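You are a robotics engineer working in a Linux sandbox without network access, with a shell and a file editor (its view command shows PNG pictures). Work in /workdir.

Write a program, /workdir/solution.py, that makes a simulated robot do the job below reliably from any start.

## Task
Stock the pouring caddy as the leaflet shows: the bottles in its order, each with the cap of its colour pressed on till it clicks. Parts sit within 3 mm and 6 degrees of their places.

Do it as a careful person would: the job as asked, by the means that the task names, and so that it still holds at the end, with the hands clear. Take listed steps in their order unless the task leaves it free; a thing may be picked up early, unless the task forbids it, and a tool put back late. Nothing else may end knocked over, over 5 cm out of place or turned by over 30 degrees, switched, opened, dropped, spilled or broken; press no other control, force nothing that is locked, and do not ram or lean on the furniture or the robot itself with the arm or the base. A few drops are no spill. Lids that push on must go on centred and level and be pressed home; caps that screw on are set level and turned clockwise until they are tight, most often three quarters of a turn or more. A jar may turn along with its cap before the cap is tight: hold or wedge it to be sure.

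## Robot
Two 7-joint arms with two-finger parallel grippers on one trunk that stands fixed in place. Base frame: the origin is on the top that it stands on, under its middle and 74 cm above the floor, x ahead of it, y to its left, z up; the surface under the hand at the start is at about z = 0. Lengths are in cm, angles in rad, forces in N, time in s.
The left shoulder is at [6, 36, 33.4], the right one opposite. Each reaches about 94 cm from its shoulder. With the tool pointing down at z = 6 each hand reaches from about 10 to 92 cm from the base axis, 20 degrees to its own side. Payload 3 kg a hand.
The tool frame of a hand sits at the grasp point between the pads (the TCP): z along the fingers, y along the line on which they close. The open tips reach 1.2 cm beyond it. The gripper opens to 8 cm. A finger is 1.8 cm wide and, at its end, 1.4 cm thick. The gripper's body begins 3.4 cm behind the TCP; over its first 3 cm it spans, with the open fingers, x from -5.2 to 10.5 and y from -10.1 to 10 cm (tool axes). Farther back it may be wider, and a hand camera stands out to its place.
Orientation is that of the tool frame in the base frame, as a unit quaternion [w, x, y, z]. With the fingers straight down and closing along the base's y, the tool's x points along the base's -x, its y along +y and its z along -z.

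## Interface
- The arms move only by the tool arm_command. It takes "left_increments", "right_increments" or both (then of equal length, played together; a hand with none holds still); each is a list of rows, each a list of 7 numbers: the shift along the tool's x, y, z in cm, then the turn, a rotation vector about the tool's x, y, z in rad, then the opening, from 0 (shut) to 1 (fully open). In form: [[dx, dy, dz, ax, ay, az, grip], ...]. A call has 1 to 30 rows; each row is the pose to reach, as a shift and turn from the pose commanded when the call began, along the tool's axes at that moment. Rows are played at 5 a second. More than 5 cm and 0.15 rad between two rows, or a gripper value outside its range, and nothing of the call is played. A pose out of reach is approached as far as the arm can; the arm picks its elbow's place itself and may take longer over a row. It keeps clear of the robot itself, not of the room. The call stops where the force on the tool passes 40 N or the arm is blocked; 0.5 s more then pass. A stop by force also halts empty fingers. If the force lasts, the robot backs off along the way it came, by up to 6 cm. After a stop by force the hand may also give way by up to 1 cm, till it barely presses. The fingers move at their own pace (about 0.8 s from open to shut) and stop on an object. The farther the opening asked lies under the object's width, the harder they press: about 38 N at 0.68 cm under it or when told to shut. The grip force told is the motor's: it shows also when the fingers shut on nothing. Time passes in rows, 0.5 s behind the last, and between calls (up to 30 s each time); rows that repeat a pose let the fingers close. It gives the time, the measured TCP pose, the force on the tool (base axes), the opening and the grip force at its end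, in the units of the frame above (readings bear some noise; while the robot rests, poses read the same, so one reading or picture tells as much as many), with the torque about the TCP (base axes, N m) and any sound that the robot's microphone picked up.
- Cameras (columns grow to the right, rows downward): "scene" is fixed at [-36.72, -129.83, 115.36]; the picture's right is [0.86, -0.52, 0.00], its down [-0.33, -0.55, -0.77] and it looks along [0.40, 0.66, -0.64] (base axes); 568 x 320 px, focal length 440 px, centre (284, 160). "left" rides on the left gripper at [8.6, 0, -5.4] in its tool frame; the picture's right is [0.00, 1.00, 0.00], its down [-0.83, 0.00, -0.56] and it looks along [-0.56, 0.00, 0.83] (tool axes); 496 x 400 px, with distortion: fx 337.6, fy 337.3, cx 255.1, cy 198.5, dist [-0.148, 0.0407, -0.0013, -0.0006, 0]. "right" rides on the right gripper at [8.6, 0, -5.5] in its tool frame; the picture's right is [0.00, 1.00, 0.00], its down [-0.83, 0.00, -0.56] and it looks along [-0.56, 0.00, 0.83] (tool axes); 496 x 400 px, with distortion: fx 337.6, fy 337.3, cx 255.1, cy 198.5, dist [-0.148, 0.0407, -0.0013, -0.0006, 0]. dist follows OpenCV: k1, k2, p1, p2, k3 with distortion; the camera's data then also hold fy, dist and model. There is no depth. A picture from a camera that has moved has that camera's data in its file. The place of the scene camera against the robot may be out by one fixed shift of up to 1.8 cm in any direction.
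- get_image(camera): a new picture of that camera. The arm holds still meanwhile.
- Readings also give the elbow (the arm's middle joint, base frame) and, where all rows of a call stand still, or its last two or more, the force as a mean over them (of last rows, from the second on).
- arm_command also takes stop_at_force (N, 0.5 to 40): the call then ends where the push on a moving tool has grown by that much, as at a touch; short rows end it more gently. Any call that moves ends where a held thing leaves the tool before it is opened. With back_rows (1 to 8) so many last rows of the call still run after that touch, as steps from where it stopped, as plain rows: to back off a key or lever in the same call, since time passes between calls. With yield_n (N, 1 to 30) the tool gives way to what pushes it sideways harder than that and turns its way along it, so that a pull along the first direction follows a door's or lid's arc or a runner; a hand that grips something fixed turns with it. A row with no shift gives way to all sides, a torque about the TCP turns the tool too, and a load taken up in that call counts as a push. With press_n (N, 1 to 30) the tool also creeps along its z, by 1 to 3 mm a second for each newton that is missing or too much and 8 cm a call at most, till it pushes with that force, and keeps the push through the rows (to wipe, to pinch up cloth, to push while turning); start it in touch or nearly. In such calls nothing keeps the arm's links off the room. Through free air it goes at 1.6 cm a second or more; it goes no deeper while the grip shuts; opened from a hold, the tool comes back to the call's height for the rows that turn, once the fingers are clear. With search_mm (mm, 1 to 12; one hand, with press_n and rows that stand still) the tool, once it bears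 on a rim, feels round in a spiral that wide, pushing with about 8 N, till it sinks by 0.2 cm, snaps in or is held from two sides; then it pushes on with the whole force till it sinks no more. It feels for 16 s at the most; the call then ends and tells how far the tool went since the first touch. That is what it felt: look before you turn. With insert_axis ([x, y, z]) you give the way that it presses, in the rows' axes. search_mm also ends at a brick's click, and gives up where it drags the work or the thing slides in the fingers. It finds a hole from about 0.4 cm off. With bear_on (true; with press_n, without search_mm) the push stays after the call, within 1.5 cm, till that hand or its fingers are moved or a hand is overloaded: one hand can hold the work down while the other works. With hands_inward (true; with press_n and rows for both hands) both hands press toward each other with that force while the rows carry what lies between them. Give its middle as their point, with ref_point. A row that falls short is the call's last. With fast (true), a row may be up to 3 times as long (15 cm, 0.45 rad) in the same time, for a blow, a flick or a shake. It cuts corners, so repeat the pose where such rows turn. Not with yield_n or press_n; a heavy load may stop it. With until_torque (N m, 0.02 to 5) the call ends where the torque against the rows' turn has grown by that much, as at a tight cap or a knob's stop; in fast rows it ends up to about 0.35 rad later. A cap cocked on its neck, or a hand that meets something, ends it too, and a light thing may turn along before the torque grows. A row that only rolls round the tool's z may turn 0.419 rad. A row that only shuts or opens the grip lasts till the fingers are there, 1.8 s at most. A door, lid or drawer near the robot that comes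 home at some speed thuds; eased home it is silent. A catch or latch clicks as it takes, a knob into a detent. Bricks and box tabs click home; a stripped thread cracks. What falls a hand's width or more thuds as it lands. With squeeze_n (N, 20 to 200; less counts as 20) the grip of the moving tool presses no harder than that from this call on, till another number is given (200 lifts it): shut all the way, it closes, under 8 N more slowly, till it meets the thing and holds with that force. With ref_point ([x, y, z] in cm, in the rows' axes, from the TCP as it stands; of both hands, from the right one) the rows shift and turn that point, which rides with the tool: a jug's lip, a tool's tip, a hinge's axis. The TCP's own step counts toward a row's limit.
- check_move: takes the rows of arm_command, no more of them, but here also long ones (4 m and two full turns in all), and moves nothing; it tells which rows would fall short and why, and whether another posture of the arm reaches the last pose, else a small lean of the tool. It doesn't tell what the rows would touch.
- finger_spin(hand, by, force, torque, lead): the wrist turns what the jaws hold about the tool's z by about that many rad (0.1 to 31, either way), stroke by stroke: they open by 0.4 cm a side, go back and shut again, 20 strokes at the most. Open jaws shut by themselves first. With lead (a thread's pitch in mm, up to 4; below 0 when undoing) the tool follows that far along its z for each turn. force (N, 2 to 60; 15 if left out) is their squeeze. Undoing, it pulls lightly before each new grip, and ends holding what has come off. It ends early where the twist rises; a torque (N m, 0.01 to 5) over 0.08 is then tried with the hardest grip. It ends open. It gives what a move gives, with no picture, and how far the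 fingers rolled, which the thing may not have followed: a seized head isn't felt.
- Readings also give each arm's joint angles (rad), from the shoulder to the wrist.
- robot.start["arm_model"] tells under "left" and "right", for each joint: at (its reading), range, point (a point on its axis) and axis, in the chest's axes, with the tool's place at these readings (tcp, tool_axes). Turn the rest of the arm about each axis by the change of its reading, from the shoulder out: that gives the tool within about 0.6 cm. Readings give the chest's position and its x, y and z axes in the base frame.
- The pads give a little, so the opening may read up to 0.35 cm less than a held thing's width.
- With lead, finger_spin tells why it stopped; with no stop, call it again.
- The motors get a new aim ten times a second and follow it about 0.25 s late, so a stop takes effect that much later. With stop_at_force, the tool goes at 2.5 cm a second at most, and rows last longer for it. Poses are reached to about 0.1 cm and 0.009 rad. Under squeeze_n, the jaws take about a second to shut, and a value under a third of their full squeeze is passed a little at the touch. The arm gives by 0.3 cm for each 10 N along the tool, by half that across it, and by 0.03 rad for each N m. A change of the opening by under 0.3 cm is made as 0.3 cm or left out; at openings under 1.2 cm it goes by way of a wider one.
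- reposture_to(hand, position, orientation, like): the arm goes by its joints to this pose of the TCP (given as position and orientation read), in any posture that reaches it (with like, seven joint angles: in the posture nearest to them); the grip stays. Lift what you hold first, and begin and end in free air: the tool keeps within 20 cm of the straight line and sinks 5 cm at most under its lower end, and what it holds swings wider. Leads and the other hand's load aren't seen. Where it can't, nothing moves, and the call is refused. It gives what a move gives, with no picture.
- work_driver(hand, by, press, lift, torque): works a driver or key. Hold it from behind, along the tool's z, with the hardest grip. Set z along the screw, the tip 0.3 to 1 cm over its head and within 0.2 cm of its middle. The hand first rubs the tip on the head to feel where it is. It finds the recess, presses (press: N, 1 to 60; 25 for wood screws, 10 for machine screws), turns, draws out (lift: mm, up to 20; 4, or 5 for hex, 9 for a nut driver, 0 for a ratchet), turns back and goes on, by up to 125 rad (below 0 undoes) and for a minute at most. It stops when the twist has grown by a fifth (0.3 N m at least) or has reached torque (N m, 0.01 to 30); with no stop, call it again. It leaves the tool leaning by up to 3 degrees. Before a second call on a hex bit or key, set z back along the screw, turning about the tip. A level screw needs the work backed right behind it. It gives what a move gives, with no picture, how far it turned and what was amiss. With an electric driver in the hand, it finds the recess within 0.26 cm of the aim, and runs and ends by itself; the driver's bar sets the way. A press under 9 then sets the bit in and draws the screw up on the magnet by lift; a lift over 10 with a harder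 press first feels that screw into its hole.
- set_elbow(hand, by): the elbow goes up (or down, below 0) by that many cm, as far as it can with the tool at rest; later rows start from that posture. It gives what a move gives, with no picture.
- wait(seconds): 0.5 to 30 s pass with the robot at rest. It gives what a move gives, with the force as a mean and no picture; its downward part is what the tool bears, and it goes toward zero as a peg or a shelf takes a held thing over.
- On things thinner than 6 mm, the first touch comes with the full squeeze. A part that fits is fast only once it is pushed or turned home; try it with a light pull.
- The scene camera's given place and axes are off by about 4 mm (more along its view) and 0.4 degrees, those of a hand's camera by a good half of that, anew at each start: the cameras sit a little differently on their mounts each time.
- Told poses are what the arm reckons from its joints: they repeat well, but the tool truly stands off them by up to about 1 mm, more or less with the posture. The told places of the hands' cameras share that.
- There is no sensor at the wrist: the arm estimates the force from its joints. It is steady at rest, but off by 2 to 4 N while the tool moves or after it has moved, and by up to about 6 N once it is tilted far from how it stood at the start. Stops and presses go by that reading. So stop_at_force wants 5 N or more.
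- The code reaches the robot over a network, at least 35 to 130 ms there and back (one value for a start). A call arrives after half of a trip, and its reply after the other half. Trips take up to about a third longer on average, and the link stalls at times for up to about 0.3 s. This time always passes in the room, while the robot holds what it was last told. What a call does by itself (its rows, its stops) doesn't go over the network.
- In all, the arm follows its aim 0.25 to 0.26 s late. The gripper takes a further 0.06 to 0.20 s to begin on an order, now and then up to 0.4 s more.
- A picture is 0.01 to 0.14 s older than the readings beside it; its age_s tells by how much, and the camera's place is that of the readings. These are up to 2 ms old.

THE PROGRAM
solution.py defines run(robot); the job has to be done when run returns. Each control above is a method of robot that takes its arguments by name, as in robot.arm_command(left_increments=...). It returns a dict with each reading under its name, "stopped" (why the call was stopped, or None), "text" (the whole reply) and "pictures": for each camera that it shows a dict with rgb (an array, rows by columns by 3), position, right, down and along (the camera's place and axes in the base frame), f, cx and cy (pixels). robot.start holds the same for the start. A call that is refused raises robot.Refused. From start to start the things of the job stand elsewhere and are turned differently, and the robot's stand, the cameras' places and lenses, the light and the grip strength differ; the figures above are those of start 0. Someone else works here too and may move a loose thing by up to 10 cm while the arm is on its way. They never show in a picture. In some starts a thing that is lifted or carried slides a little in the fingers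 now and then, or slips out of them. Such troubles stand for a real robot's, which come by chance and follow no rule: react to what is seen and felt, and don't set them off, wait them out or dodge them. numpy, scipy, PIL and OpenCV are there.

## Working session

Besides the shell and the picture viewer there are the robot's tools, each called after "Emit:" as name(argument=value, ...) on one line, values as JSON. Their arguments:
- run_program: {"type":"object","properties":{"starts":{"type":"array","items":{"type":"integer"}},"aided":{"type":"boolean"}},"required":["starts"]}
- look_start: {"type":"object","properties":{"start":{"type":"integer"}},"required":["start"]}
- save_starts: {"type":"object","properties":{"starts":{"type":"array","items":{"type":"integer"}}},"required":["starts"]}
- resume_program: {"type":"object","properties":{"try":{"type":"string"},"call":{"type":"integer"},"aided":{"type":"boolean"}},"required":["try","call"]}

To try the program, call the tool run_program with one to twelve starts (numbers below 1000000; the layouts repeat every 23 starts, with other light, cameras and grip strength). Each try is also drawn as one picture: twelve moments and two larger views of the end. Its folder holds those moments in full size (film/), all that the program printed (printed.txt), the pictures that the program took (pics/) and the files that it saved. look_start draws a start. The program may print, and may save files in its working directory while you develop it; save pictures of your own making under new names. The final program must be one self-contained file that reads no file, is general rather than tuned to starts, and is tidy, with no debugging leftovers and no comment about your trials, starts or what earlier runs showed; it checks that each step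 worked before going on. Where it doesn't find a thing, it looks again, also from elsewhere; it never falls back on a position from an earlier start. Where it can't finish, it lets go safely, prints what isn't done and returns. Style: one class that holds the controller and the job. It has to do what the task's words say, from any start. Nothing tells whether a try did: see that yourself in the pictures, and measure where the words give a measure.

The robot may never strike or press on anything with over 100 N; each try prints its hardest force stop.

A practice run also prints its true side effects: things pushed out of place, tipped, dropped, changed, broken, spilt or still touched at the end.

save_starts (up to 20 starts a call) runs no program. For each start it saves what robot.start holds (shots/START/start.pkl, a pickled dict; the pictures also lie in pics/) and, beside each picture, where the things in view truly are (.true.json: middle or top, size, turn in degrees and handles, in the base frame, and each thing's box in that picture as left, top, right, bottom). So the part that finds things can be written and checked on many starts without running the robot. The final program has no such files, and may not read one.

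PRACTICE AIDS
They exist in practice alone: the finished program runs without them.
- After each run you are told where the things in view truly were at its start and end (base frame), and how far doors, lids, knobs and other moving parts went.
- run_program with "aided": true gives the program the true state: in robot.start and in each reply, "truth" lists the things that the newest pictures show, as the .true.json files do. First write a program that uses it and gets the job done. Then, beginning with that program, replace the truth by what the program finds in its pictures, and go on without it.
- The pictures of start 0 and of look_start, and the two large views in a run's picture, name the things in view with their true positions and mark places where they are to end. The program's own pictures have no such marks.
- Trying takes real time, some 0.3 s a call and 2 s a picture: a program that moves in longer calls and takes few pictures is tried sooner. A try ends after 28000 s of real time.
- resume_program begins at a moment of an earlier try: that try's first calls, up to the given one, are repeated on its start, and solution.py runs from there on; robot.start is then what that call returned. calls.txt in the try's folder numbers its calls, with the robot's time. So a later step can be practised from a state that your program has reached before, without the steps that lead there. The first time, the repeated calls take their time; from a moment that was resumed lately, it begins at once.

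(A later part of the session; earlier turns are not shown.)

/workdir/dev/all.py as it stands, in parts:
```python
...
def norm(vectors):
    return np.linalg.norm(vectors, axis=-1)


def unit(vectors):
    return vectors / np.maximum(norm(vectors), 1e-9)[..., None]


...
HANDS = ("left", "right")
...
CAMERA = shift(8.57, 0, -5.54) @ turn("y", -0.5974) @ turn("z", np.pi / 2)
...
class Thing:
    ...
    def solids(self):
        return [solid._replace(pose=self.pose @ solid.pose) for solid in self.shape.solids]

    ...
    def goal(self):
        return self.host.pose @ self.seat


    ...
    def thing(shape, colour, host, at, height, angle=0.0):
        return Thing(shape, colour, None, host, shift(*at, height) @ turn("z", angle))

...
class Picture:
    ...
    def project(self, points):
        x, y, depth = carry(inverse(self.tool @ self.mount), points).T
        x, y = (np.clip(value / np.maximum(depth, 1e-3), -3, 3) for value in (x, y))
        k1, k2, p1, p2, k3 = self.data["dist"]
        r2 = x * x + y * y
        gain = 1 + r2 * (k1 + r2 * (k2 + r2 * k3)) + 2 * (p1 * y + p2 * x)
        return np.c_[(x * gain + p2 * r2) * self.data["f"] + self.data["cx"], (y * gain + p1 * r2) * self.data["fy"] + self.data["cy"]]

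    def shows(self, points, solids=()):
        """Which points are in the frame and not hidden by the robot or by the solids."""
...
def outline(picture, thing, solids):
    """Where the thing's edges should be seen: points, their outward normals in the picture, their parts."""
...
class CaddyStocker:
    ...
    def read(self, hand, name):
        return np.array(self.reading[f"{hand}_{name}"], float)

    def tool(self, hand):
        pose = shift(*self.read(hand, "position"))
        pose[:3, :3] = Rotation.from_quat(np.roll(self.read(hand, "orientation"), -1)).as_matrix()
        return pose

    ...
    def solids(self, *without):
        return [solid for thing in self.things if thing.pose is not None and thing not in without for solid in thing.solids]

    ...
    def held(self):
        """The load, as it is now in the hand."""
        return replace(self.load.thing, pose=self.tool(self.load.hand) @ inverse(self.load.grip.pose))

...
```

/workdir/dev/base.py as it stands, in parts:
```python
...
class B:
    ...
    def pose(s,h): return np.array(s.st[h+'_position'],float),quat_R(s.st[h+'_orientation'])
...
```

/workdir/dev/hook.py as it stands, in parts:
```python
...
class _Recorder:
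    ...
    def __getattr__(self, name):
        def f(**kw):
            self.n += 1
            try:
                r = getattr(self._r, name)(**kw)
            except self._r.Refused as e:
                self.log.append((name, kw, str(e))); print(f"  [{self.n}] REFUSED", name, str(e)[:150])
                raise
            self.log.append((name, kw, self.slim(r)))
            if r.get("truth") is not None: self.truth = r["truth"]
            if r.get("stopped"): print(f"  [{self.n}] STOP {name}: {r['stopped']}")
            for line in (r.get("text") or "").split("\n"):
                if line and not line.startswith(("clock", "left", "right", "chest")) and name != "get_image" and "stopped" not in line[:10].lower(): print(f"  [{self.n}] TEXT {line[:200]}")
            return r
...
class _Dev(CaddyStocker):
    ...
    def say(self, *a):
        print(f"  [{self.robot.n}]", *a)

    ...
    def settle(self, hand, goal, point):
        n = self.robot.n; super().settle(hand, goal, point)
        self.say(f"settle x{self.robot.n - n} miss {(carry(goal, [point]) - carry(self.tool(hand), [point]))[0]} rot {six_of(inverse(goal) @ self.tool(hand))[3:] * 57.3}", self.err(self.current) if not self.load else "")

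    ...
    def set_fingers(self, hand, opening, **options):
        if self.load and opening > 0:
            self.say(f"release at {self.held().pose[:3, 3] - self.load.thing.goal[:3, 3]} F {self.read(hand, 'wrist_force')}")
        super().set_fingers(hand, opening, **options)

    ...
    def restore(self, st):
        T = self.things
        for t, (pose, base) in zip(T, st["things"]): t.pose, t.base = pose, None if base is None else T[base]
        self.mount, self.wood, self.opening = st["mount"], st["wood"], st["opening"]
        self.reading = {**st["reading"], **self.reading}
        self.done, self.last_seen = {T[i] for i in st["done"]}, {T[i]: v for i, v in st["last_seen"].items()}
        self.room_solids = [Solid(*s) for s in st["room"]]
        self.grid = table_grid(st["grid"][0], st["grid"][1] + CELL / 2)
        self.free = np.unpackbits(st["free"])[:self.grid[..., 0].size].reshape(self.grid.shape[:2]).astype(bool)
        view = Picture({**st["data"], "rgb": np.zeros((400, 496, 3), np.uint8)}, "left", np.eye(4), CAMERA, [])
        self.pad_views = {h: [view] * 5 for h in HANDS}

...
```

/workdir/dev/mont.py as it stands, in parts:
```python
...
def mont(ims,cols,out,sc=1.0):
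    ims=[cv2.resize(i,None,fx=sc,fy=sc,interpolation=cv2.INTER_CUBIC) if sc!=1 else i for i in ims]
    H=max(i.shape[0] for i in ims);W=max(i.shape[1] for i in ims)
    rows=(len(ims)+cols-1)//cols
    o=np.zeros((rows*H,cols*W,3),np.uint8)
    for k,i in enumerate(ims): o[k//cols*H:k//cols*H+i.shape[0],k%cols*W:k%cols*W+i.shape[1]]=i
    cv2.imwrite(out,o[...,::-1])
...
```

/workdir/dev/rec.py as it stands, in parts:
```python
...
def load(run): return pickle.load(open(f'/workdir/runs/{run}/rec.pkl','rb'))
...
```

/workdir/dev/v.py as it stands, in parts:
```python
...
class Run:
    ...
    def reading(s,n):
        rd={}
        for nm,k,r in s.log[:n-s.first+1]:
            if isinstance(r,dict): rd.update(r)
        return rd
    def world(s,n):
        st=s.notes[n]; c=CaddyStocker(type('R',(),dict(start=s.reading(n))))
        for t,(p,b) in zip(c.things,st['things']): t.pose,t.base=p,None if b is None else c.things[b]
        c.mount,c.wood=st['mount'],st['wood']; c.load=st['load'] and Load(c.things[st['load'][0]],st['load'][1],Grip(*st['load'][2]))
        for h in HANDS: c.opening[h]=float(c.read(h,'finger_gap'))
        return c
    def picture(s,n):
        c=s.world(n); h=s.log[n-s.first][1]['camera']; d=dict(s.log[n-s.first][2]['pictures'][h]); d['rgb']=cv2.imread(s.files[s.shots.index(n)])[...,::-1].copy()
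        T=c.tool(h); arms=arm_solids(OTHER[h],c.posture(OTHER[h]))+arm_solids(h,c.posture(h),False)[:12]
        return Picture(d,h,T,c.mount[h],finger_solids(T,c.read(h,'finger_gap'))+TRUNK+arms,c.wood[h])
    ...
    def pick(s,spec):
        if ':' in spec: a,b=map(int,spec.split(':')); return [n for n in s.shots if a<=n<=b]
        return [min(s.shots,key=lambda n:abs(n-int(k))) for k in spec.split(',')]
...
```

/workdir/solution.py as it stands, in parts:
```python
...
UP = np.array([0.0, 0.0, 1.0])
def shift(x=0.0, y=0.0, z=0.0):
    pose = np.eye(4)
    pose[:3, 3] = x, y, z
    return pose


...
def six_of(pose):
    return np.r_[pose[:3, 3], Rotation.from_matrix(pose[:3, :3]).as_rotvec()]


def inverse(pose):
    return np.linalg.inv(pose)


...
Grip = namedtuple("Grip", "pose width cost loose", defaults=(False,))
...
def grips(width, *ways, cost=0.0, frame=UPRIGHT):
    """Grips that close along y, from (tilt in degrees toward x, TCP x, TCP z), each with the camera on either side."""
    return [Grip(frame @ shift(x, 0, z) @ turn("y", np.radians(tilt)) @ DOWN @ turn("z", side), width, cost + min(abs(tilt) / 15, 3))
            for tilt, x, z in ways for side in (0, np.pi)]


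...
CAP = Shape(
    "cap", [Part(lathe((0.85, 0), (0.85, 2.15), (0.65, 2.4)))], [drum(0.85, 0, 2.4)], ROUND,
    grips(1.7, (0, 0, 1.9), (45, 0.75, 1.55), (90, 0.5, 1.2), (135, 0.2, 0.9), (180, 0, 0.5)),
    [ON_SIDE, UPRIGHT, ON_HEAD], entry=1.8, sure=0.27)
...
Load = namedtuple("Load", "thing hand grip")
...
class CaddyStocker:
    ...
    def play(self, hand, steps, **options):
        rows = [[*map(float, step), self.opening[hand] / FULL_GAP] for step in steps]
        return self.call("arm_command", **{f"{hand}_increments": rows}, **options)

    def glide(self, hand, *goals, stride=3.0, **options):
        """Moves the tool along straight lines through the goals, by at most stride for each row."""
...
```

View /workdir/pics/m.png

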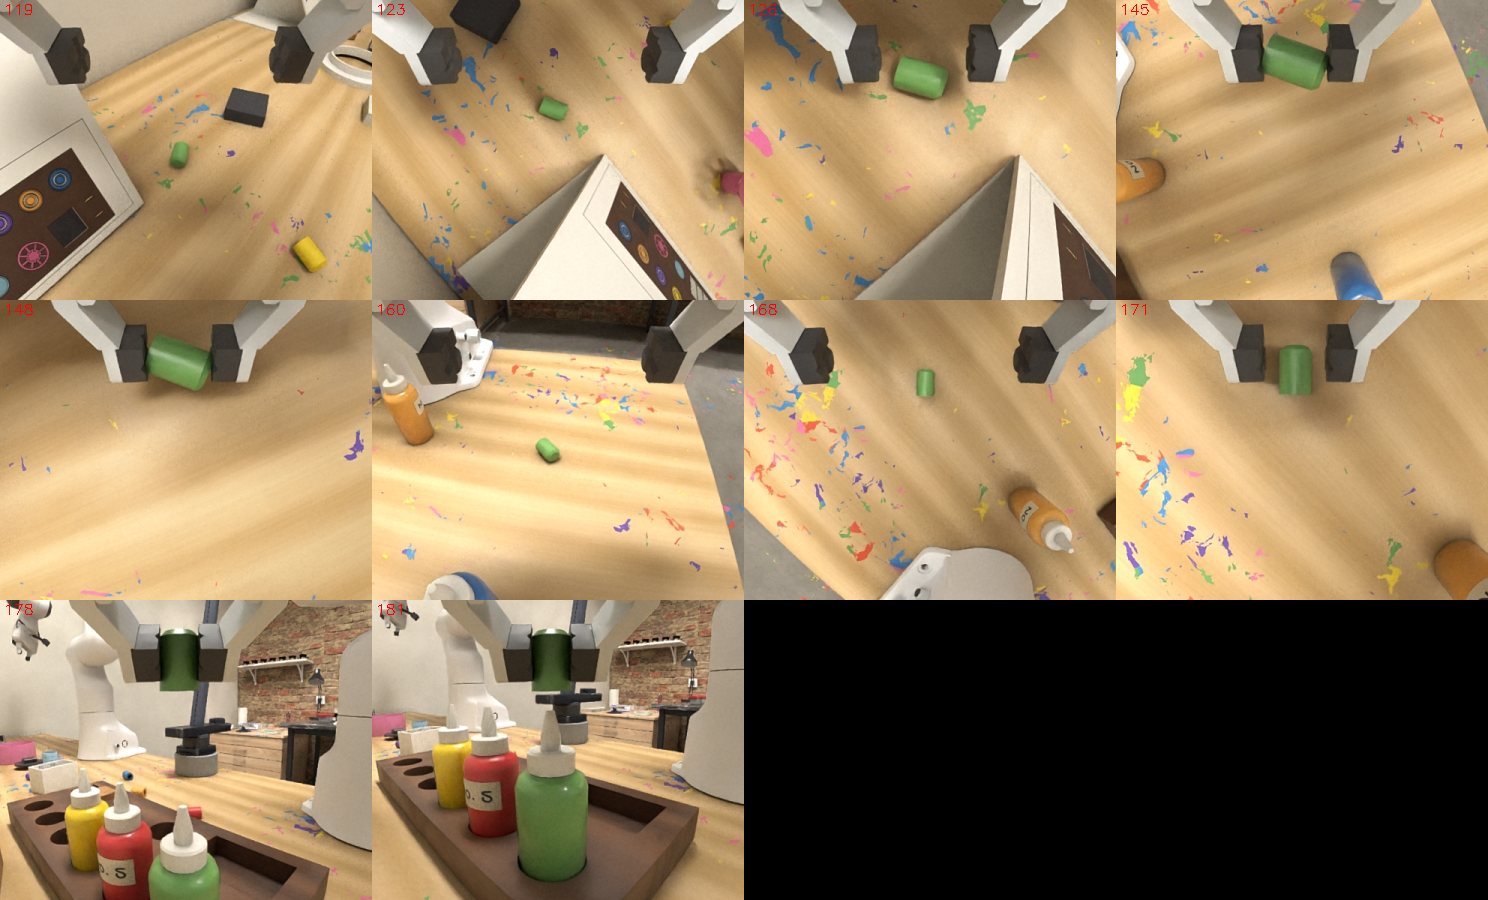

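```bash
cd /workdir/dev; cat > h.py <<'E'
"h.py RUN a:b : per-call trace of the load's height over its seat and forces"
from v import *
R=Run(sys.argv[1]); a,b=map(int,sys.argv[2].split(':'))
for n in range(a,b+1):
    nm,kw,r=R.log[n-R.first]
    if nm=='get_image' or isinstance(r,str): print(n,nm); continue
    c=R.world(max(k for k in R.notes if k<=n)); c.reading=R.reading(n); h=[x for x in HANDS if x+'_increments' in kw or kw.get('hand')==x]
    if not h: continue
    h=h[0]; rows=kw.get(h+'_increments',[])
    print(n,nm,len(rows),{k:v for k,v in kw.items() if 'incre' not in k and k not in('position','orientation','like','hand','insert_axis')},'t',r['clock'],'tcp',c.tool(h)[:3,3],'F',c.read(h,'wrist_force'),'gap',c.read(h,'finger_gap'),c.read(h,'finger_force'),
      ('off',c.held().pose[:3,3]-c.load.thing.goal[:3,3]) if c.load and c.load.thing.host.pose is not None else '',(r['stopped'] or '')[:70])
E
python3 h.py 012_start6 176:190; cd ..; grep -v "stops so far" runs/012_start0/printed.txt | cut -c1-200 | grep -n -A28 "green cap" | head -60;  grep -v "stops so far" runs/012_start10/printed.txt | cut -c1-200 | grep -n -A22 "green cap" | head -40; sed -n 36,64p runs/012_start6/calls.txt | tr '\n' ';'
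```

```text
176 reposture_to 0 {} t 243.4 tcp [35.72 31.05 17.72] F [0.3 0.8 1.5] gap 1.55 50.9  
178 get_image
179 arm_command 3 {} t 245.8 tcp [35.99 31.46 13.42] F [-1.7  0.6  1.3] gap 1.55 51.1 ('off', array([0.36, 0.43, 2.65])) 
181 get_image
182 arm_command 1 {} t 247.8 tcp [36.1  31.48 12.93] F [-0.6  0.4  1.7] gap 1.55 51.6 ('off', array([0.1 , 0.08, 2.13])) 
183 arm_command 1 {} t 248.6 tcp [36.09 31.48 12.9 ] F [-0.6  0.4  1.6] gap 1.55 50.8 ('off', array([0.09, 0.09, 2.09])) 
184 arm_command 1 {} t 249.4 tcp [35.97 31.47 12.89] F [-0.2  1.   1.1] gap 1.55 51.5 ('off', array([-0.03,  0.08,  2.08])) 
185 arm_command 1 {} t 250.2 tcp [35.97 31.47 12.89] F [-0.2  0.9  1.1] gap 1.55 51.4 ('off', array([-0.03,  0.08,  2.08])) 
186 arm_command 1 {} t 251.0 tcp [36.07 31.48 12.89] F [0.1 1.6 0.8] gap 1.55 51.0 ('off', array([0.07, 0.09, 2.08])) 
187 arm_command 6 {'stop_at_force': 7} t 252.2 tcp [36.09 31.57 12.57] F [0.2 1.6 1.4] gap 1.55 50.7 ('off', array([0.09, 0.18, 1.76])) stopped in row 3 (left hand): the force on the tool changed by as much
188 arm_command 2 {'press_n': 8, 'search_mm': 4} t 269.4 tcp [36.13 31.57 12.56] F [-0.5  1.3 10. ] gap 1.55 51.4 ('off', array([0.12, 0.17, 1.76])) 
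189 arm_command 5 {} t 270.9 tcp [35.55 30.97 17.52] F [-1.1  0.6  0.9] gap 1.55 51.0 ('off', array([-0.45, -0.41,  6.71])) 
190 reposture_to 0 {} t 272.2 tcp [36.37 30.96 17.78] F [-0.9  2.3  0.1] gap 1.55 50.7 ('off', array([0.06, 0.09, 6.97])) 
34:== [123] t=173 real=169 green cap
35:  [126] pick green cap [ 19.06 -21.59   0.85] left lean 0 w1.7 cost 7.0 q[ 1.03  0.39  0.32  2.07 -0.19  0.71 -0.31] cpu 1.4
36-  [137] settle x4 miss [0.02 0.04 0.06] rot [-0.   -0.    0.13] 
37-  [139] put stopover [36.8  28.38  0.85] cost 7.6 q[ 0.28 -0.28 -0.06  2.95 -0.03  0.48  0.26]
38-  [142] aim gap 1.61 dgrip [ 0.09 -0.01 -0.12] [ 0.   -0.74 -0.  ] dhost None  
39-  [145] aim gap 1.61 dgrip [ 0.01 -0.   -0.01] [ 0.   -0.18 -0.  ] dhost None  
40-  [147] settle x1 miss [-0.01  0.    0.03] rot [0.12 0.   0.46] 
41-  [148] STOP arm_command: stopped in row 2 (left hand): the force on the tool changed by as much as was asked; the commanded pose now lies on the row's line, as far along as the tool got
42-  [148] release at [ 1.71 28.63 -8.17] F [ 1.  -1.2  0.7]
43:== [151] t=210 real=211 green cap
44:  [159] pick green cap [37.88 28.    0.85] left lean 45 w1.7 cost 4.4 q[ 0.95  0.22 -0.77  2.39  0.24  1.4  -0.02] cpu 0.1
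45-  [163] REFUSED reposture_to it found no way there; nothing moved
46:green cap: reposture_to was refused: it found no way there; nothing moved
47:== [163] t=232 real=230 green cap
48:  [168] pick green cap [37.86 28.05  0.85] left lean 45 w1.7 cost 4.4 q[ 0.58  0.17 -0.41  2.4   0.19  1.38  0.06] cpu 0.1
49-  [183] settle x2 miss [-0.    0.03 -0.01] rot [0.13 0.18 0.1 ] 
50-  [185] put seat [35.08 -0.26  9.16] cost 4.9 q[-0.88  0.86  1.44  2.61 -0.2   0.43 -1.41]
51-  [191] aim gap 1.55 dgrip [-0.2   0.    0.34] [-0.13 -3.48  0.  ] dhost [ 0.12  0.09 -0.04]  green bottle err [0.09 0.09 0.03] tilt 0
52-  [194] aim gap 1.55 dgrip [-0.11  0.    0.04] [-0.14  0.07  0.  ] dhost [ 0.02 -0.03  0.01]  green bottle err [0.1  0.05 0.04] tilt 0
53-  [196] settle x1 miss [-0.02 -0.02  0.06] rot [-0.12  0.4  -0.3 ] 
54-  [197] STOP arm_command: stopped in row 3 (left hand): the force on the tool changed by as much as was asked; the commanded pose now lies on the row's line, as far along as the tool got
55-  [198] TEXT the left tool went since the first touch: [-0.01, -0.08, 0.0]
56:green cap: the green cap does not go in
57:== [199] t=300 real=318 green cap
58-  [199] put seat [35.21 -0.21  9.14] cost 4.0 q[-0.88  0.7   1.48  2.61  0.03  0.44 -1.55]
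59-  [202] aim gap 1.55 dgrip [-0.05 -0.    0.03] [-0.05 -0.05  0.  ] dhost [-0.06  0.05  0.  ]  green bottle err [0.05 0.1  0.04] tilt 0
60-  [205] aim gap 1.55 dgrip [-0.02 -0.    0.01] [-0.02 -0.17  0.  ] dhost [ 0.03 -0.03  0.  ]  green bottle err [0.08 0.07 0.04] tilt 0
61-  [206] settle x0 miss [-0.03  0.01 -0.02] rot [-0.19 -0.04  0.08] 
62-  [207] STOP arm_command: stopped in row 3 (left hand): the force on the tool changed by as much as was asked; the commanded pose now lies on the row's line, as far along as the tool got
63-  [208] TEXT the left tool went since the first touch: [-0.13, 0.0, 0.02]
64:green cap: the green cap does not go in
65:== [209] t=326 real=364 green cap
66-  [209] put seat [35.19 -0.19  9.14] cost 4.0 q[-0.88  0.7   1.48  2.61  0.03  0.45 -1.55]
67-  [212] aim gap 1.55 dgrip [-0.01 -0.    0.01] [ 0.02 -0.19  0.  ] dhost [-0.01  0.06 -0.01]  green bottle err [0.17 0.13 0.03] tilt 0
68-  [215] aim gap 1.55 dgrip [ 0. -0.  0.] [ 0.01 -0.24  0.  ] dhost [-0.02 -0.04  0.02]  green bottle err [0.14 0.09 0.05] tilt 0
69-  [219] settle x3 miss [-0.01  0.03 -0.06] rot [ 0.07  0.12 -0.22] 
70-  [220] STOP arm_command: stopped in row 3 (left hand): the force on the tool changed by as much as was asked; the commanded pose now lies on the row's line, as far along as the tool got
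71-  [221] TEXT the left tool went since the first touch: [0.0, 0.06, 0.0]
72:green cap: the green cap does not go in
73:== [222] t=354 real=415 green cap
74-  [222] put seat [35.15 -0.17  9.15] cost 4.0 q[-0.88  0.69  1.49  2.61  0.04  0.45 -1.55]
75-  [225] aim gap 1.55 dgrip [-0.01 -0.    0.01] [ 0.04 -0.16  0.  ] dhost [ 0.02  0.02 -0.01]  green bottle err [0.07 0.12 0.04] tilt 0
76-  [228] aim gap 1.55 dgrip [-0. -0.  0.] [ 0.01 -0.2  -0.  ] dhost [0.03 0.02 0.01]  green bottle err [0.1  0.13 0.05] tilt 0
77-  [233] settle x4 miss [ 0.06 -0.03  0.  ] rot [ 0.41 -0.    0.17] 
78-  [234] STOP arm_command: stopped in row 3 (left hand): the force on the tool changed by as much as was asked; the commanded pose now lies on the row's line, as far along as the tool got
79-  [235] TEXT the left tool went since the first touch: [-0.08, 0.0, -0.01]
80:green cap: the green cap does not go in
81:== [236] t=383 real=467 green cap
82-  [236] put seat [35.21 -0.13  9.15] cost 4.0 q[-0.88  0.68  1.49  2.61  0.04  0.45 -1.55]
83-  [239] aim gap 1.55 dgrip [ 0.01 -0.   -0.  ] [-0.02 -0.19 -0.  ] dhost [-0.02 -0.01 -0.  ]  green bottle err [0.08 0.13 0.04] tilt 0
84-  [242] aim gap 1.55 dgrip [ 0.04 -0.   -0.01] [ 0.03 -0.3   0.  ] dhost [ 0.01 -0.02  0.01]  green bottle err [0.09 0.11 0.05] tilt 0
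85-  [243] settle x0 miss [-0.01  0.    0.01] rot [-0.58  0.1  -0.07] 
86-  [244] STOP arm_command: stopped in row 3 (left hand): the force on the tool changed by as much as was asked; the commanded pose now lies on the row's line, as far along as the tool got
87-  [245] TEXT the left tool went since the first touch: [0.0, 0.05, 0.0]
88:green cap: the green cap does not go in
89:== [246] t=409 real=514 green cap
90-  [246] put seat [35.2  -0.16  9.15] cost 4.0 q[-0.88  0.67  1.49  2.61  0.05  0.45 -1.56]
91-  [249] aim gap 1.55 dgrip [-0.01 -0.    0.01] [ 0.03 -0.18 -0.  ] dhost [ 0.    0.03 -0.01]  green bottle err [0.09 0.14 0.04] tilt 0
92-  [252] aim gap 1.55 dgrip [-0. -0.  0.] [ 0.03 -0.18 -0.  ] dhost [-0.   -0.01  0.02]  green bottle err [0.09 0.13 0.06] tilt 0
93-  [253] settle x0 miss [-0.02 -0.    0.  ] rot [ 0.04 -0.08  0.61] 
33:== [138] t=181 real=183 green cap
34:  [143] pick green cap [ 27.25 -16.31   0.85] left lean 45 w1.7 cost 6.8 q[ 1.2   0.27 -0.05  2.27 -2.18  0.27 -0.7 ] cpu 0.2
35-  [156] settle x4 miss [0.   0.08 0.03] rot [0.1  0.05 0.03] 
36-  [158] put seat [33.65 25.49  9.18] cost 5.4 q[-0.33 -0.    0.5   2.53  0.3   1.37 -2.91]
37-  [163] aim gap 1.61 dgrip [-0.13 -0.    0.3 ] [ 0.08 -2.55 -0.  ] dhost [ 0.18  0.07 -0.04]  green bottle err [0.1  0.03 0.04] tilt 0
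38-  [166] aim gap 1.61 dgrip [-0.02 -0.01  0.02] [-0.03 -0.16  0.  ] dhost [-0.01  0.03 -0.  ]  green bottle err [0.08 0.07 0.04] tilt 0
39-  [167] settle x0 miss [-0.01 -0.    0.07] rot [-0.15 -0.14 -0.04] 
40-  [168] STOP arm_command: stopped in row 3 (left hand): the force on the tool changed by as much as was asked; the commanded pose now lies on the row's line, as far along as the tool got
41-  [169] TEXT the left tool went since the first touch: [0.03, -0.07, 0.01]
42:green cap: the green cap does not go in
43:== [170] t=235 real=254 green cap
44-  [170] put seat [33.82 25.59  9.14] cost 4.2 q[-0.34 -0.03  0.51  2.55  0.3   1.34 -2.91]
45-  [173] aim gap 1.61 dgrip [-0.01 -0.    0.01] [ 0.07 -0.42 -0.  ] dhost [-0.03 -0.04 -0.01]  green bottle err [0.05 0.12 0.03] tilt 0
46-  [176] aim gap 1.61 dgrip [-0.03 -0.    0.02] [ 0.05 -0.46  0.  ] dhost [-0.04 -0.    0.02]  green bottle err [0.02 0.12 0.05] tilt 0
47-  [178] settle x1 miss [-0.02  0.03 -0.04] rot [-0.11 -0.16  0.04] 
48-  [179] STOP arm_command: stopped in row 3 (left hand): the force on the tool changed by as much as was asked; the commanded pose now lies on the row's line, as far along as the tool got
49-  [180] TEXT the left tool went since the first touch: [0.04, -0.06, 0.02]
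50:green cap: the green cap does not go in
51:== [181] t=262 real=295 green cap
52-  [181] put seat [33.75 25.54  9.15] cost 4.1 q[-0.35 -0.04  0.52  2.56  0.31  1.33 -2.92]
53-  [184] aim gap 1.61 dgrip [0.01 0.   0.  ] [-0.12 -0.57  0.  ] dhost [ 0.02 -0.02 -0.01]  green bottle err [0.03 0.1  0.03] tilt 0
54-  [187] aim gap 1.61 dgrip [-0.02  0.01  0.02] [-0.05 -0.68 -0.  ] dhost [-0.01  0.02  0.01]  green bottle err [0.02 0.12 0.04] tilt 0
55-  [188] settle x0 miss [-0.02  0.01  0.01] rot [-0.03  0.23 -0.1 ] 
56-  [189] STOP arm_command: stopped in row 3 (left hand): the force on the tool changed by as much as was asked; the commanded pose now lies on the row's line, as far along as the tool got
57-  [190] TEXT the left tool went since the first touch: [0.03, 0.05, 0.0]
58:green cap: the green cap does not go in
59:== [191] t=287 real=331 green cap
60-  [191] put seat [33.75 25.54  9.14] cost 4.0 q[-0.34 -0.06  0.52  2.57  0.31  1.31 -2.92]
61-  [194] aim gap 1.61 dgrip [-0.02  0.    0.01] [-0.02 -0.46 -0.  ] dhost [ 0.    0.   -0.02]  green bottle err [0.02 0.12 0.02] tilt 0
62:green cap: the yellow cap is no longer where it was
63:== [198] t=293 real=341 green cap
64-  [201] put seat [33.75 25.55  9.12] cost 4.9 q[-0.34 -0.07  0.52  2.58  0.31  1.29 -2.92]
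65-  [204] aim gap 1.61 dgrip [-0.01 -0.    0.01] [-0.01 -0.44 -0.  ] dhost [ 0.01 -0.01 -0.01]  green bottle err [0.03 0.11 0.01] tilt 0
66:green cap: the yellow cap is no longer where it was
67:== [208] t=308 real=364 green cap
68-  [212] put seat [33.76 25.53  9.11] cost 4.9 q[-0.34 -0.08  0.53  2.59  0.31  1.28 -2.92]
69-  [216] aim gap 1.61 dgrip [-0.03  0.01  0.02] [-0.01 -0.25  0.  ] dhost [-0.04  0.03  0.  ]  green bottle err [-0.01  0.14  0.02] tilt 0
70:green cap: the yellow cap is no longer where it was
71:== [220] t=323 real=390 green cap
72-  [224] put seat [33.72 25.56  9.12] cost 4.9 q[-0.36 -0.09  0.54  2.59  0.32  1.27 -2.92]
36 48.1 s reposture_to;37 49.2 s wait;38 49.2 s get_image;39 55.5 s reposture_to;40 56.5 s wait;41 56.6 s get_image;42 58.9 s arm_command;43 59.9 s wait;44 60.0 s get_image;45 61.8 s arm_command;46 63.2 s arm_command;47 67.2 s arm_command;48 68.8 s reposture_to;49 70.3 s reposture_to;50 71.3 s wait;51 71.4 s get_image;52 73.5 s arm_command;53 74.6 s wait;54 74.7 s get_image;55 75.5 s arm_command;56 77.8 s arm_command;57 78.8 s arm_command;58 81.8 s arm_command;59 83.2 s arm_command;60 84.3 s wait;61 84.4 s get_image;62 86.7 s reposture_to;63 88.3 s reposture_to;64 90.2 s reposture_to;
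```

```bash
cd /workdir/dev; cat > z.py <<'E'
"z.py RUN i,j thing_index half cols : zoomed crops around a thing (or the load) with its z axis drawn (red dot = foot)"
from v import *
R=Run(sys.argv[1]); ims=[]; half=int(sys.argv[4]); sc=180/half
for n in R.pick(sys.argv[2]):
    P=R.picture(n); c=R.world(n); t=c.stock[int(sys.argv[3])]
    if c.load and c.load.thing is t: t=c.held()
    if t.pose is None: continue
    u=P.project([t.middle])[0]; M=np.array([[-sc,0,180+sc*u[0]],[0,-sc,180+sc*u[1]]])
    im=cv2.warpAffine(P.data['rgb'],M,(360,360),flags=cv2.INTER_CUBIC)
    if len(sys.argv)>6:
        for q in P.project(outline(P,t,[])[0]): cv2.circle(im,tuple(np.int32(M@[*q,1])),1,(0,255,0),-1)
    cv2.circle(im,tuple(np.int32(M@[*P.project([t.pose[:3,3]])[0],1])),2,(255,0,0),-1)
    cv2.putText(im,str(n),(3,14),0,.5,(255,0,0),1); ims.append(im)
mont(ims,int(sys.argv[5]),'/workdir/pics/m.png',1)
E
python3 z.py 012_start6 119,123,126,145,160,168,171,181 6 45 4
```

```text
(no output)
```

View /workdir/pics/m.png

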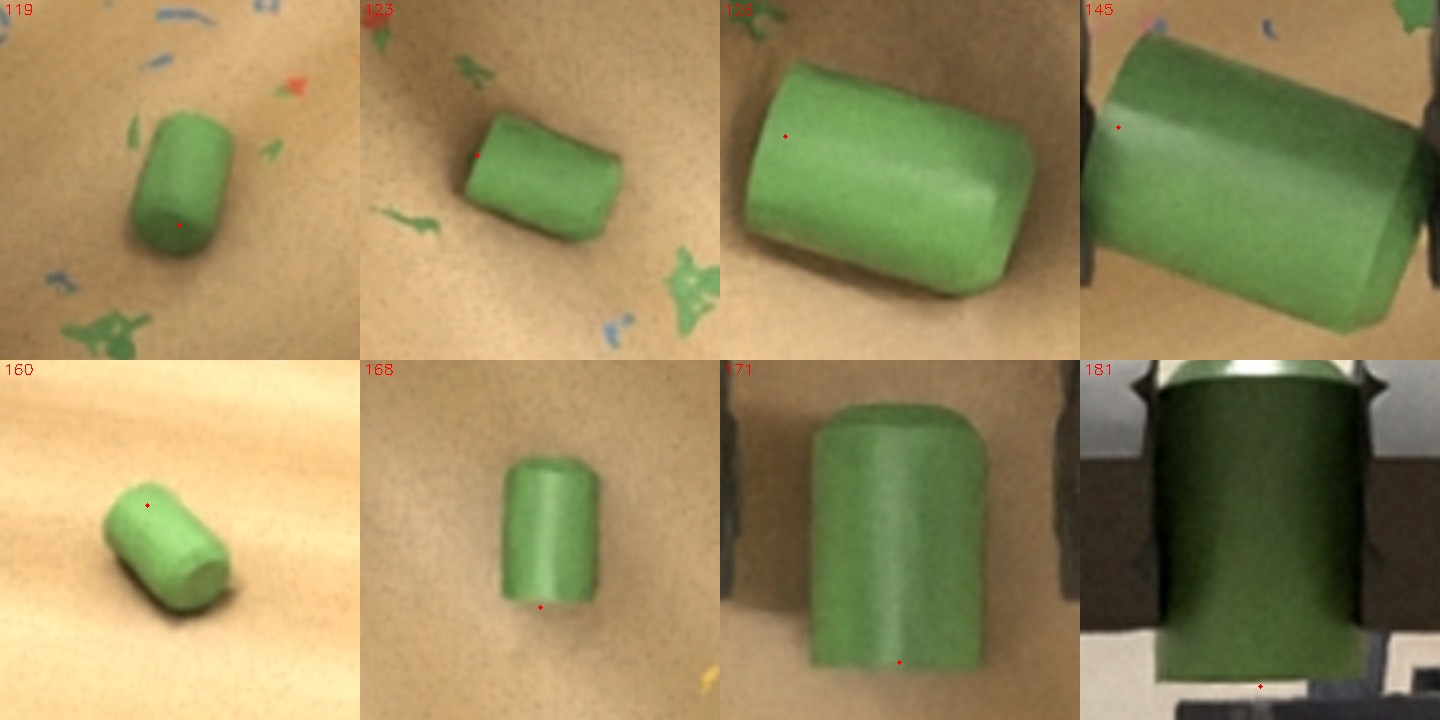

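```bash
cd /workdir/dev; cat > t20.py <<'E'
from v import *
C=[]
for name in ('012_start0','012_start6','012_start10'):
    R=Run(name)
    for n in R.shots[:60]:
        c=R.world(n); P=None
        for t in c.stock[6:12]:
            if t.pose is None: continue
            eye=(c.tool(R.log[n][1]['camera'])@CAMERA)[:3,3]; d=eye-t.middle
            if abs(unit(d)@t.pose[:3,2])>.6 and norm(d)<36:
                P=P or R.picture(n)
                if P.shows(t.probes,c.solids(t)).all(): C.append((norm(d),name,n,t,P))
C.sort(key=lambda x:x[0]); ims=[]; seen=set()
for d,name,n,t,P in C:
    if (name,t.colour,int(d/3)) in seen: continue
    seen.add((name,t.colour,int(d/3)))
    sc=240/(337*3.6/d); u=P.project([t.middle])[0]; M=np.array([[-sc,0,120+sc*u[0]],[0,-sc,120+sc*u[1]]])
    im=cv2.warpAffine(P.data['rgb'],M,(240,240),flags=cv2.INTER_CUBIC); cv2.putText(im,f'{name[9:]} {n} {d:.0f}',(3,14),0,.5,(255,0,0),1); ims.append(im)
mont(ims[:18],6,'/workdir/pics/m.png',1)
E
python3 t20.py; grep -n " 251.0 s" ../runs/012_start6/calls.txt
```

```text
179:179 251.0 s arm_command
```

View /workdir/pics/m.png

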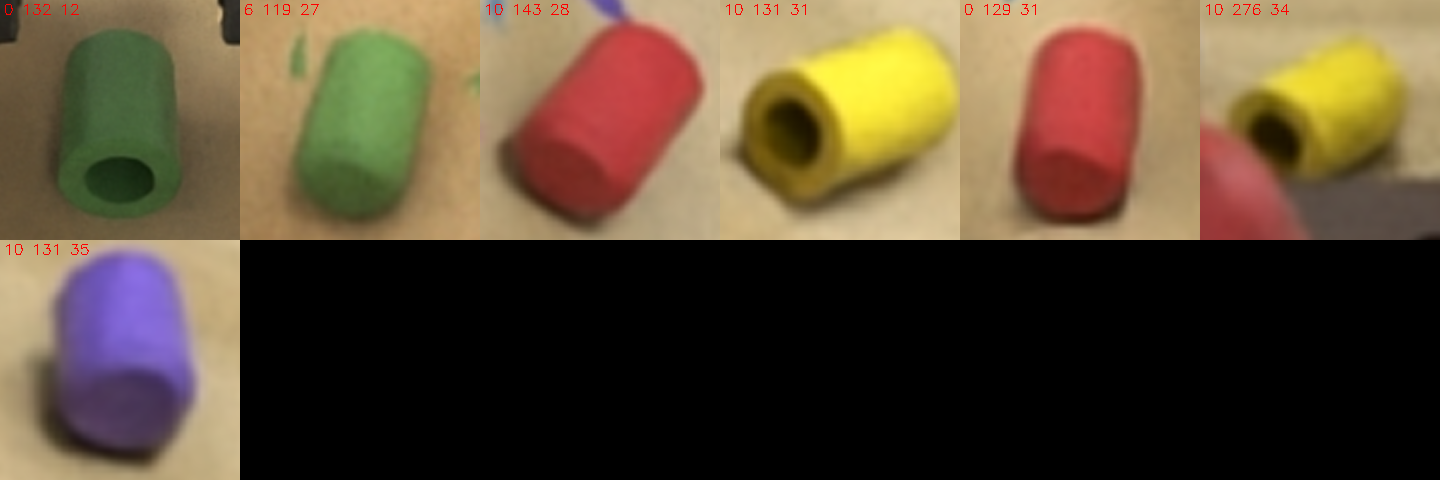

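```bash
cd /workdir && cat > dev/build.py <<'E'
"usage: build.py final | dev [only=0,1,2] [resume=RUN:CALL (my numbering)] [exp=FILE]"
import sys,glob,pickle,base64,zlib
src=''.join(open(f).read() for f in sorted(glob.glob('/workdir/src/[0-9]*.py')))
if sys.argv[1]=='dev':
    o=dict(a.split('=') for a in sys.argv[2:]); src+=open('/workdir/dev/hook.py').read()
    src+=f"_ONLY = {eval('['+o['only']+']') if 'only' in o else None}\n"
    if 'resume' in o:
        run,call=o['resume'].split(':'); call=int(call); d=pickle.load(open(f'/workdir/runs/{run}/rec.pkl','rb'))
        k=max(n for n in d['states'] if n<=call); st=d['states'][k]; log=d['log'][:call-d['first']+1]
        for n,note in d['notes']:
            if k<n<=call: st.update(note)
        for nm,kw,r in log:
            if isinstance(r,dict): st['reading'].update({a:b for a,b in r.items() if a not in('pictures','truth')})
            for h in('left','right'):
                if h+'_increments' in kw: st['opening'][h]=kw[h+'_increments'][-1][6]*8
        theirs=d.get('skew',0); theirs+=sum(isinstance(r,str) for _,_,r in log)
        print('resume_program call =',call-theirs)
        src+=f"_FIRST = {call-theirs}\n_STATE = _pickle.loads(_zlib.decompress(_b64.b64decode({base64.b64encode(zlib.compress(pickle.dumps(st)))!r})))\n"
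    else: src+="_FIRST, _STATE = 0, None\n"
    if 'exp' in o: src+=open(o['exp']).read()
compile(src,'s','exec'); open('/workdir/solution.py','w').write(src); print(len(src.split('\n')),'lines')
E
python3 - <<'E'
p='/workdir/dev/hook.py'; s=open(p).read()
s=s.replace('''("clock", "left", "right", "chest"))''','''("clock", "left", "right", "chest", "stops so far"))''')
s=s.replace('''        self.mount, self.wood, self.opening''','''        self.load = st["load"] and Load(T[st["load"][0]], st["load"][1], Grip(*st["load"][2]))
        self.mount, self.wood, self.opening''')
s=s.replace('''print(f"  [{self.n}] STOP {name}: {r['stopped']}")''','''print(f"  [{self.n}] STOP {name}: {r['stopped'].split('; the commanded')[0].replace('the force on the tool changed by as much as was asked', 'touch')}")''')
open(p,'w').write(s)
E
cat > dev/e1.py <<'E'

def _work(self):
    self.restore(_STATE)
    thing, hand, grip = self.load; self.current = thing
    def st(tag): self.say(tag, "off", self.held().pose[:3, 3] - thing.goal[:3, 3], "F", self.read(hand, "wrist_force"), "gap", self.read(hand, "finger_gap"), {k: v for k, v in self.reading.items() if not k.startswith(("left", "right", "chest", "text", "pict", "truth", "arm_"))})
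    st("start")
    nominal = [g for g in CAP.grips[2:4] if (inverse(g.pose) @ grip.pose)[0, 0] > .5][0]
    self.say("fit vs nominal", six_of(inverse(nominal.pose) @ grip.pose), (grip.pose - nominal.pose)[:3, 3])
    G = nominal.pose.copy(); 
    seen = inverse(self.held().pose) @ self.tool(hand)
    self.load = Load(thing, hand, nominal)
    st("nominal")
    self.glide(hand, shift(z=0.5) @ self.tool(hand))
    goal = shift(*(thing.goal[:3, 3] + 2.3 * UP - self.held().pose[:3, 3])) @ self.tool(hand)
    self.glide(hand, goal); self.settle(hand, goal, np.zeros(3)); st("above")
    self.picture(hand)
    self.glide(hand, shift(z=-2.6) @ self.tool(hand), stride=0.4, stop_at_force=7); st("touch")
    self.picture(hand)
    for force in (10, 15, 22, 30):
        self.play(hand, np.zeros((6, 6)), press_n=force, insert_axis=(-self.tool(hand)[2, :3]).tolist()) if False else self.glide(hand, shift(z=-2.0) @ self.tool(hand), stride=0.15, stop_at_force=force)
        st(f"press {force}")
        self.picture(hand)
    self.glide(hand, shift(z=0.3) @ self.tool(hand)); st("eased")
    self.set_fingers(hand, 3)
    self.load = None; thing.pose = thing.goal
    self.glide(hand, shift(z=3) @ self.tool(hand))
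    self.picture(hand)
    self.glide(hand, shift(z=5) @ self.tool(hand))
    self.picture(hand)
_Dev.work = _work
E
python3 dev/build.py dev resume=012_start6:186 exp=dev/e1.py
```

```text
resume_program call = 179
1575 lines
```

Emit:
resume_program(try="012_start6", call=179, aided=true)

```text
start 6: the program ran to its end; ended at 273 s after 31 calls; force stops 0; side effects: none; picture: runs/013_start6/film.png
truly, at the start (base frame, cm): pouring caddy middle [31.0, 17.0, 2.1], turned -90.0 degrees; red paint bottle middle [24.6, 43.1, 4.9], turned 9.0 degrees; orange paint bottle middle [18.0, 42.3, 4.9], turned -131.0 degrees; yellow paint bottle middle [35.9, 40.2, 4.9], turned -12.0 degrees; green paint bottle middle [52.6, 46.5, 4.9], turned 42.0 degrees; blue paint bottle middle [35.1, 57.2, 4.9], turned 49.0 degrees; purple paint bottle middle [46.2, 46.8, 4.9], turned 10.0 degrees; split cup middle [28.0, -12.3, 2.5], turned -166.0 degrees; cup divider middle [47.6, 25.5, 3.8], turned -102.0 degrees; paint stirrer middle [45.6, 16.0, 6.3], turned -12.0 degrees; cup divider middle [46.6, 20.7, 3.8], turned -102.0 degrees; paint stirrer middle [44.5, 11.1, 6.3], turned -12.0 degrees; measuring cup middle [23.7, -28.8, 2.4], turned 51.0 degrees; flower strainer middle [44.7, 2.3, 2.7], turned 46.0 degrees; small black canvas middle [53.1, -27.2, 0.9], turned -70.0 degrees; red spout cap middle [19.2, 16.3, 0.9], turned 142.0 degrees
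truly, at the end (base frame, cm): pouring caddy middle [31.0, 17.0, 2.1], turned -90.0 degrees; red paint bottle middle [35.2, 25.0, 6.0], turned 98.0 degrees; orange paint bottle middle [18.0, 42.3, 4.9], turned -131.0 degrees; yellow paint bottle middle [35.3, 19.7, 6.0], turned 18.0 degrees; green paint bottle middle [35.2, 30.4, 6.0], turned -33.0 degrees; blue paint bottle middle [35.1, 57.2, 4.9], turned 49.0 degrees; split cup middle [28.0, -12.3, 2.5], turned -166.0 degrees; cup divider middle [47.6, 25.5, 3.8], turned -102.0 degrees; paint stirrer middle [45.6, 16.0, 6.3], turned -12.0 degrees; cup divider middle [46.6, 20.7, 3.8], turned -102.0 degrees; paint stirrer middle [44.5, 11.1, 6.3], turned -12.0 degrees; measuring cup middle [23.7, -28.8, 2.4], turned 51.0 degrees; flower strainer middle [44.7, 2.3, 2.7], turned 46.0 degrees; small black canvas middle [53.1, -27.2, 0.9], turned -70.0 degrees; red spout cap middle [19.2, 16.3, 0.9], turned 142.0 degrees; orange spout cap middle [19.0, 3.5, 0.9], turned 118.0 degrees
d; the commanded pose now lies on the row's line, as far along as the tool got", 'heard': 'snap', 'stopped in row 6 (left hand)': "the force on the tool changed by as much as was asked; the commanded pose now lies on the row's line, as far along as the tool got"}
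  [200] STOP arm_command: stopped in row 7 (left hand): touch
  [200] press 30 off [ 0.11 -0.01  0.02] F [-0.4  1.6  3.9] gap 1.55 {'stopped': "stopped in row 7 (left hand): the force on the tool changed by as much as was asked; the commanded pose now lies on the row's line, as far along as the tool got", 'clock': 266.2, 'stopped in row 7 (left hand)': "the force on the tool changed by as much as was asked; the commanded pose now lies on the row's line, as far along as the tool got", 'stopped in row 2 (left hand)': "the force on the tool changed by as much as was asked; the commanded pose now lies on the row's line, as far along as the tool got", 'taken': '', 'stopped in row 4 (left hand)': "the force on the tool changed by as much as was asked; the commanded pose now lies on the row's line, as far along as the tool got", 'stopped in row 5 (left hand)': "the force on the tool changed by as much as was asked; the commanded pose now lies on the row's line, as far along as the tool got", 'heard': 'snap', 'stopped in row 6 (left hand)': "the force on the tool changed by as much as was asked; the commanded pose now lies on the row's line, as far along as the tool got"}
  [203] eased off [-0.   -0.02  0.23] F [-1.   0.2 -0.7] gap 1.55 {'stopped': None, 'clock': 268.2, 'stopped in row 7 (left hand)': "the force on the tool changed by as much as was asked; the commanded pose now lies on the row's line, as far along as the tool got", 'stopped in row 2 (left hand)': "the force on the tool changed by as much as was asked; the commanded pose now lies on the row's line, as far along as the tool got", 'taken': '', 'stopped in row 4 (left hand)': "the force on the tool changed by as much as was asked; the commanded pose now lies on the row's line, as far along as the tool got", 'stopped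 in row 5 (left hand)': "the force on the tool changed by as much as was asked; the commanded pose now lies on the row's line, as far along as the tool got", 'heard': 'snap', 'stopped in row 6 (left hand)': "the force on the tool changed by as much as was asked; the commanded pose now lies on the row's line, as far along as the tool got"}
  [203] release at [-0.   -0.02  0.23] F [-1.   0.2 -0.7]
END calls 210 t=273 real=199 cpu=1
```

```bash
cd /workdir; cut -c1-150 runs/013_start6/printed.txt; cd dev; python3 - <<'E'
from v import *
R=Run('013_start6')
for i,(n,k,r) in enumerate(R.log):
    if isinstance(r,dict) and 'heard' in r: print(i+R.first,[l for l in r['text'].split('\n') if not l.startswith(('left','right','chest'))])
E
python3 v.py 013_start6 180:210 4 1.5 crop=130,0,370,240
```

```text
  [179] start off [0.02 0.1  2.07] F [-1.3  0.5  1.5] gap 1.55 {'stopped': None, 'clock': 246.6, 'stopped in row 7 (left hand)': "the force on the too
  [179] fit vs nominal [ 0.2   0.   -0.38 -0.    0.06  0.  ] [ 0.41 -0.    0.12]
  [179] nominal off [0.38 0.46 2.15] F [-1.3  0.5  1.5] gap 1.55 {'stopped': None, 'clock': 246.6, 'stopped in row 7 (left hand)': "the force on the t
  [185] settle x4 miss [0.05 0.11 0.04] rot [-0.02  0.14  0.06] 
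  [185] above off [-0.04 -0.11  2.26] F [-1.1  1.6  0.1] gap 1.55 {'stopped': None, 'clock': 251.4, 'stopped in row 7 (left hand)': "the force on the 
  [188] STOP arm_command: stopped in row 7 (left hand): touch
  [188] touch off [-0.01 -0.08  0.16] F [-0.5  0.7  3. ] gap 1.55 {'stopped': "stopped in row 7 (left hand): the force on the tool changed by as much 
  [191] STOP arm_command: stopped in row 4 (left hand): touch
  [191] press 10 off [ 0.   -0.06  0.16] F [-1.1  1.   3.1] gap 1.55 {'stopped': "stopped in row 4 (left hand): the force on the tool changed by as mu
  [194] STOP arm_command: stopped in row 5 (left hand): touch
  [194] press 15 off [ 0.03 -0.03  0.15] F [-2.   1.7  4.5] gap 1.55 {'stopped': "stopped in row 5 (left hand): the force on the tool changed by as mu
  [197] STOP arm_command: stopped in row 6 (left hand): touch
  [197] TEXT heard: snap
  [197] press 22 off [ 0.03 -0.03  0.04] F [-1.2  2.3  3.5] gap 1.55 {'stopped': "stopped in row 6 (left hand): the force on the tool changed by as mu
  [200] STOP arm_command: stopped in row 7 (left hand): touch
  [200] press 30 off [ 0.11 -0.01  0.02] F [-0.4  1.6  3.9] gap 1.55 {'stopped': "stopped in row 7 (left hand): the force on the tool changed by as mu
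  [203] eased off [-0.   -0.02  0.23] F [-1.   0.2 -0.7] gap 1.55 {'stopped': None, 'clock': 268.2, 'stopped in row 7 (left hand)': "the force on the 
  [203] release at [-0.   -0.02  0.23] F [-1.   0.2 -0.7]
END calls 210 t=273 real=199 cpu=1
197 ['clock: 263.0', 'heard: snap', "stopped in row 6 (left hand): the force on the tool changed by as much as was asked; the commanded pose now lies on the row's line, as far along as the tool got"]
```

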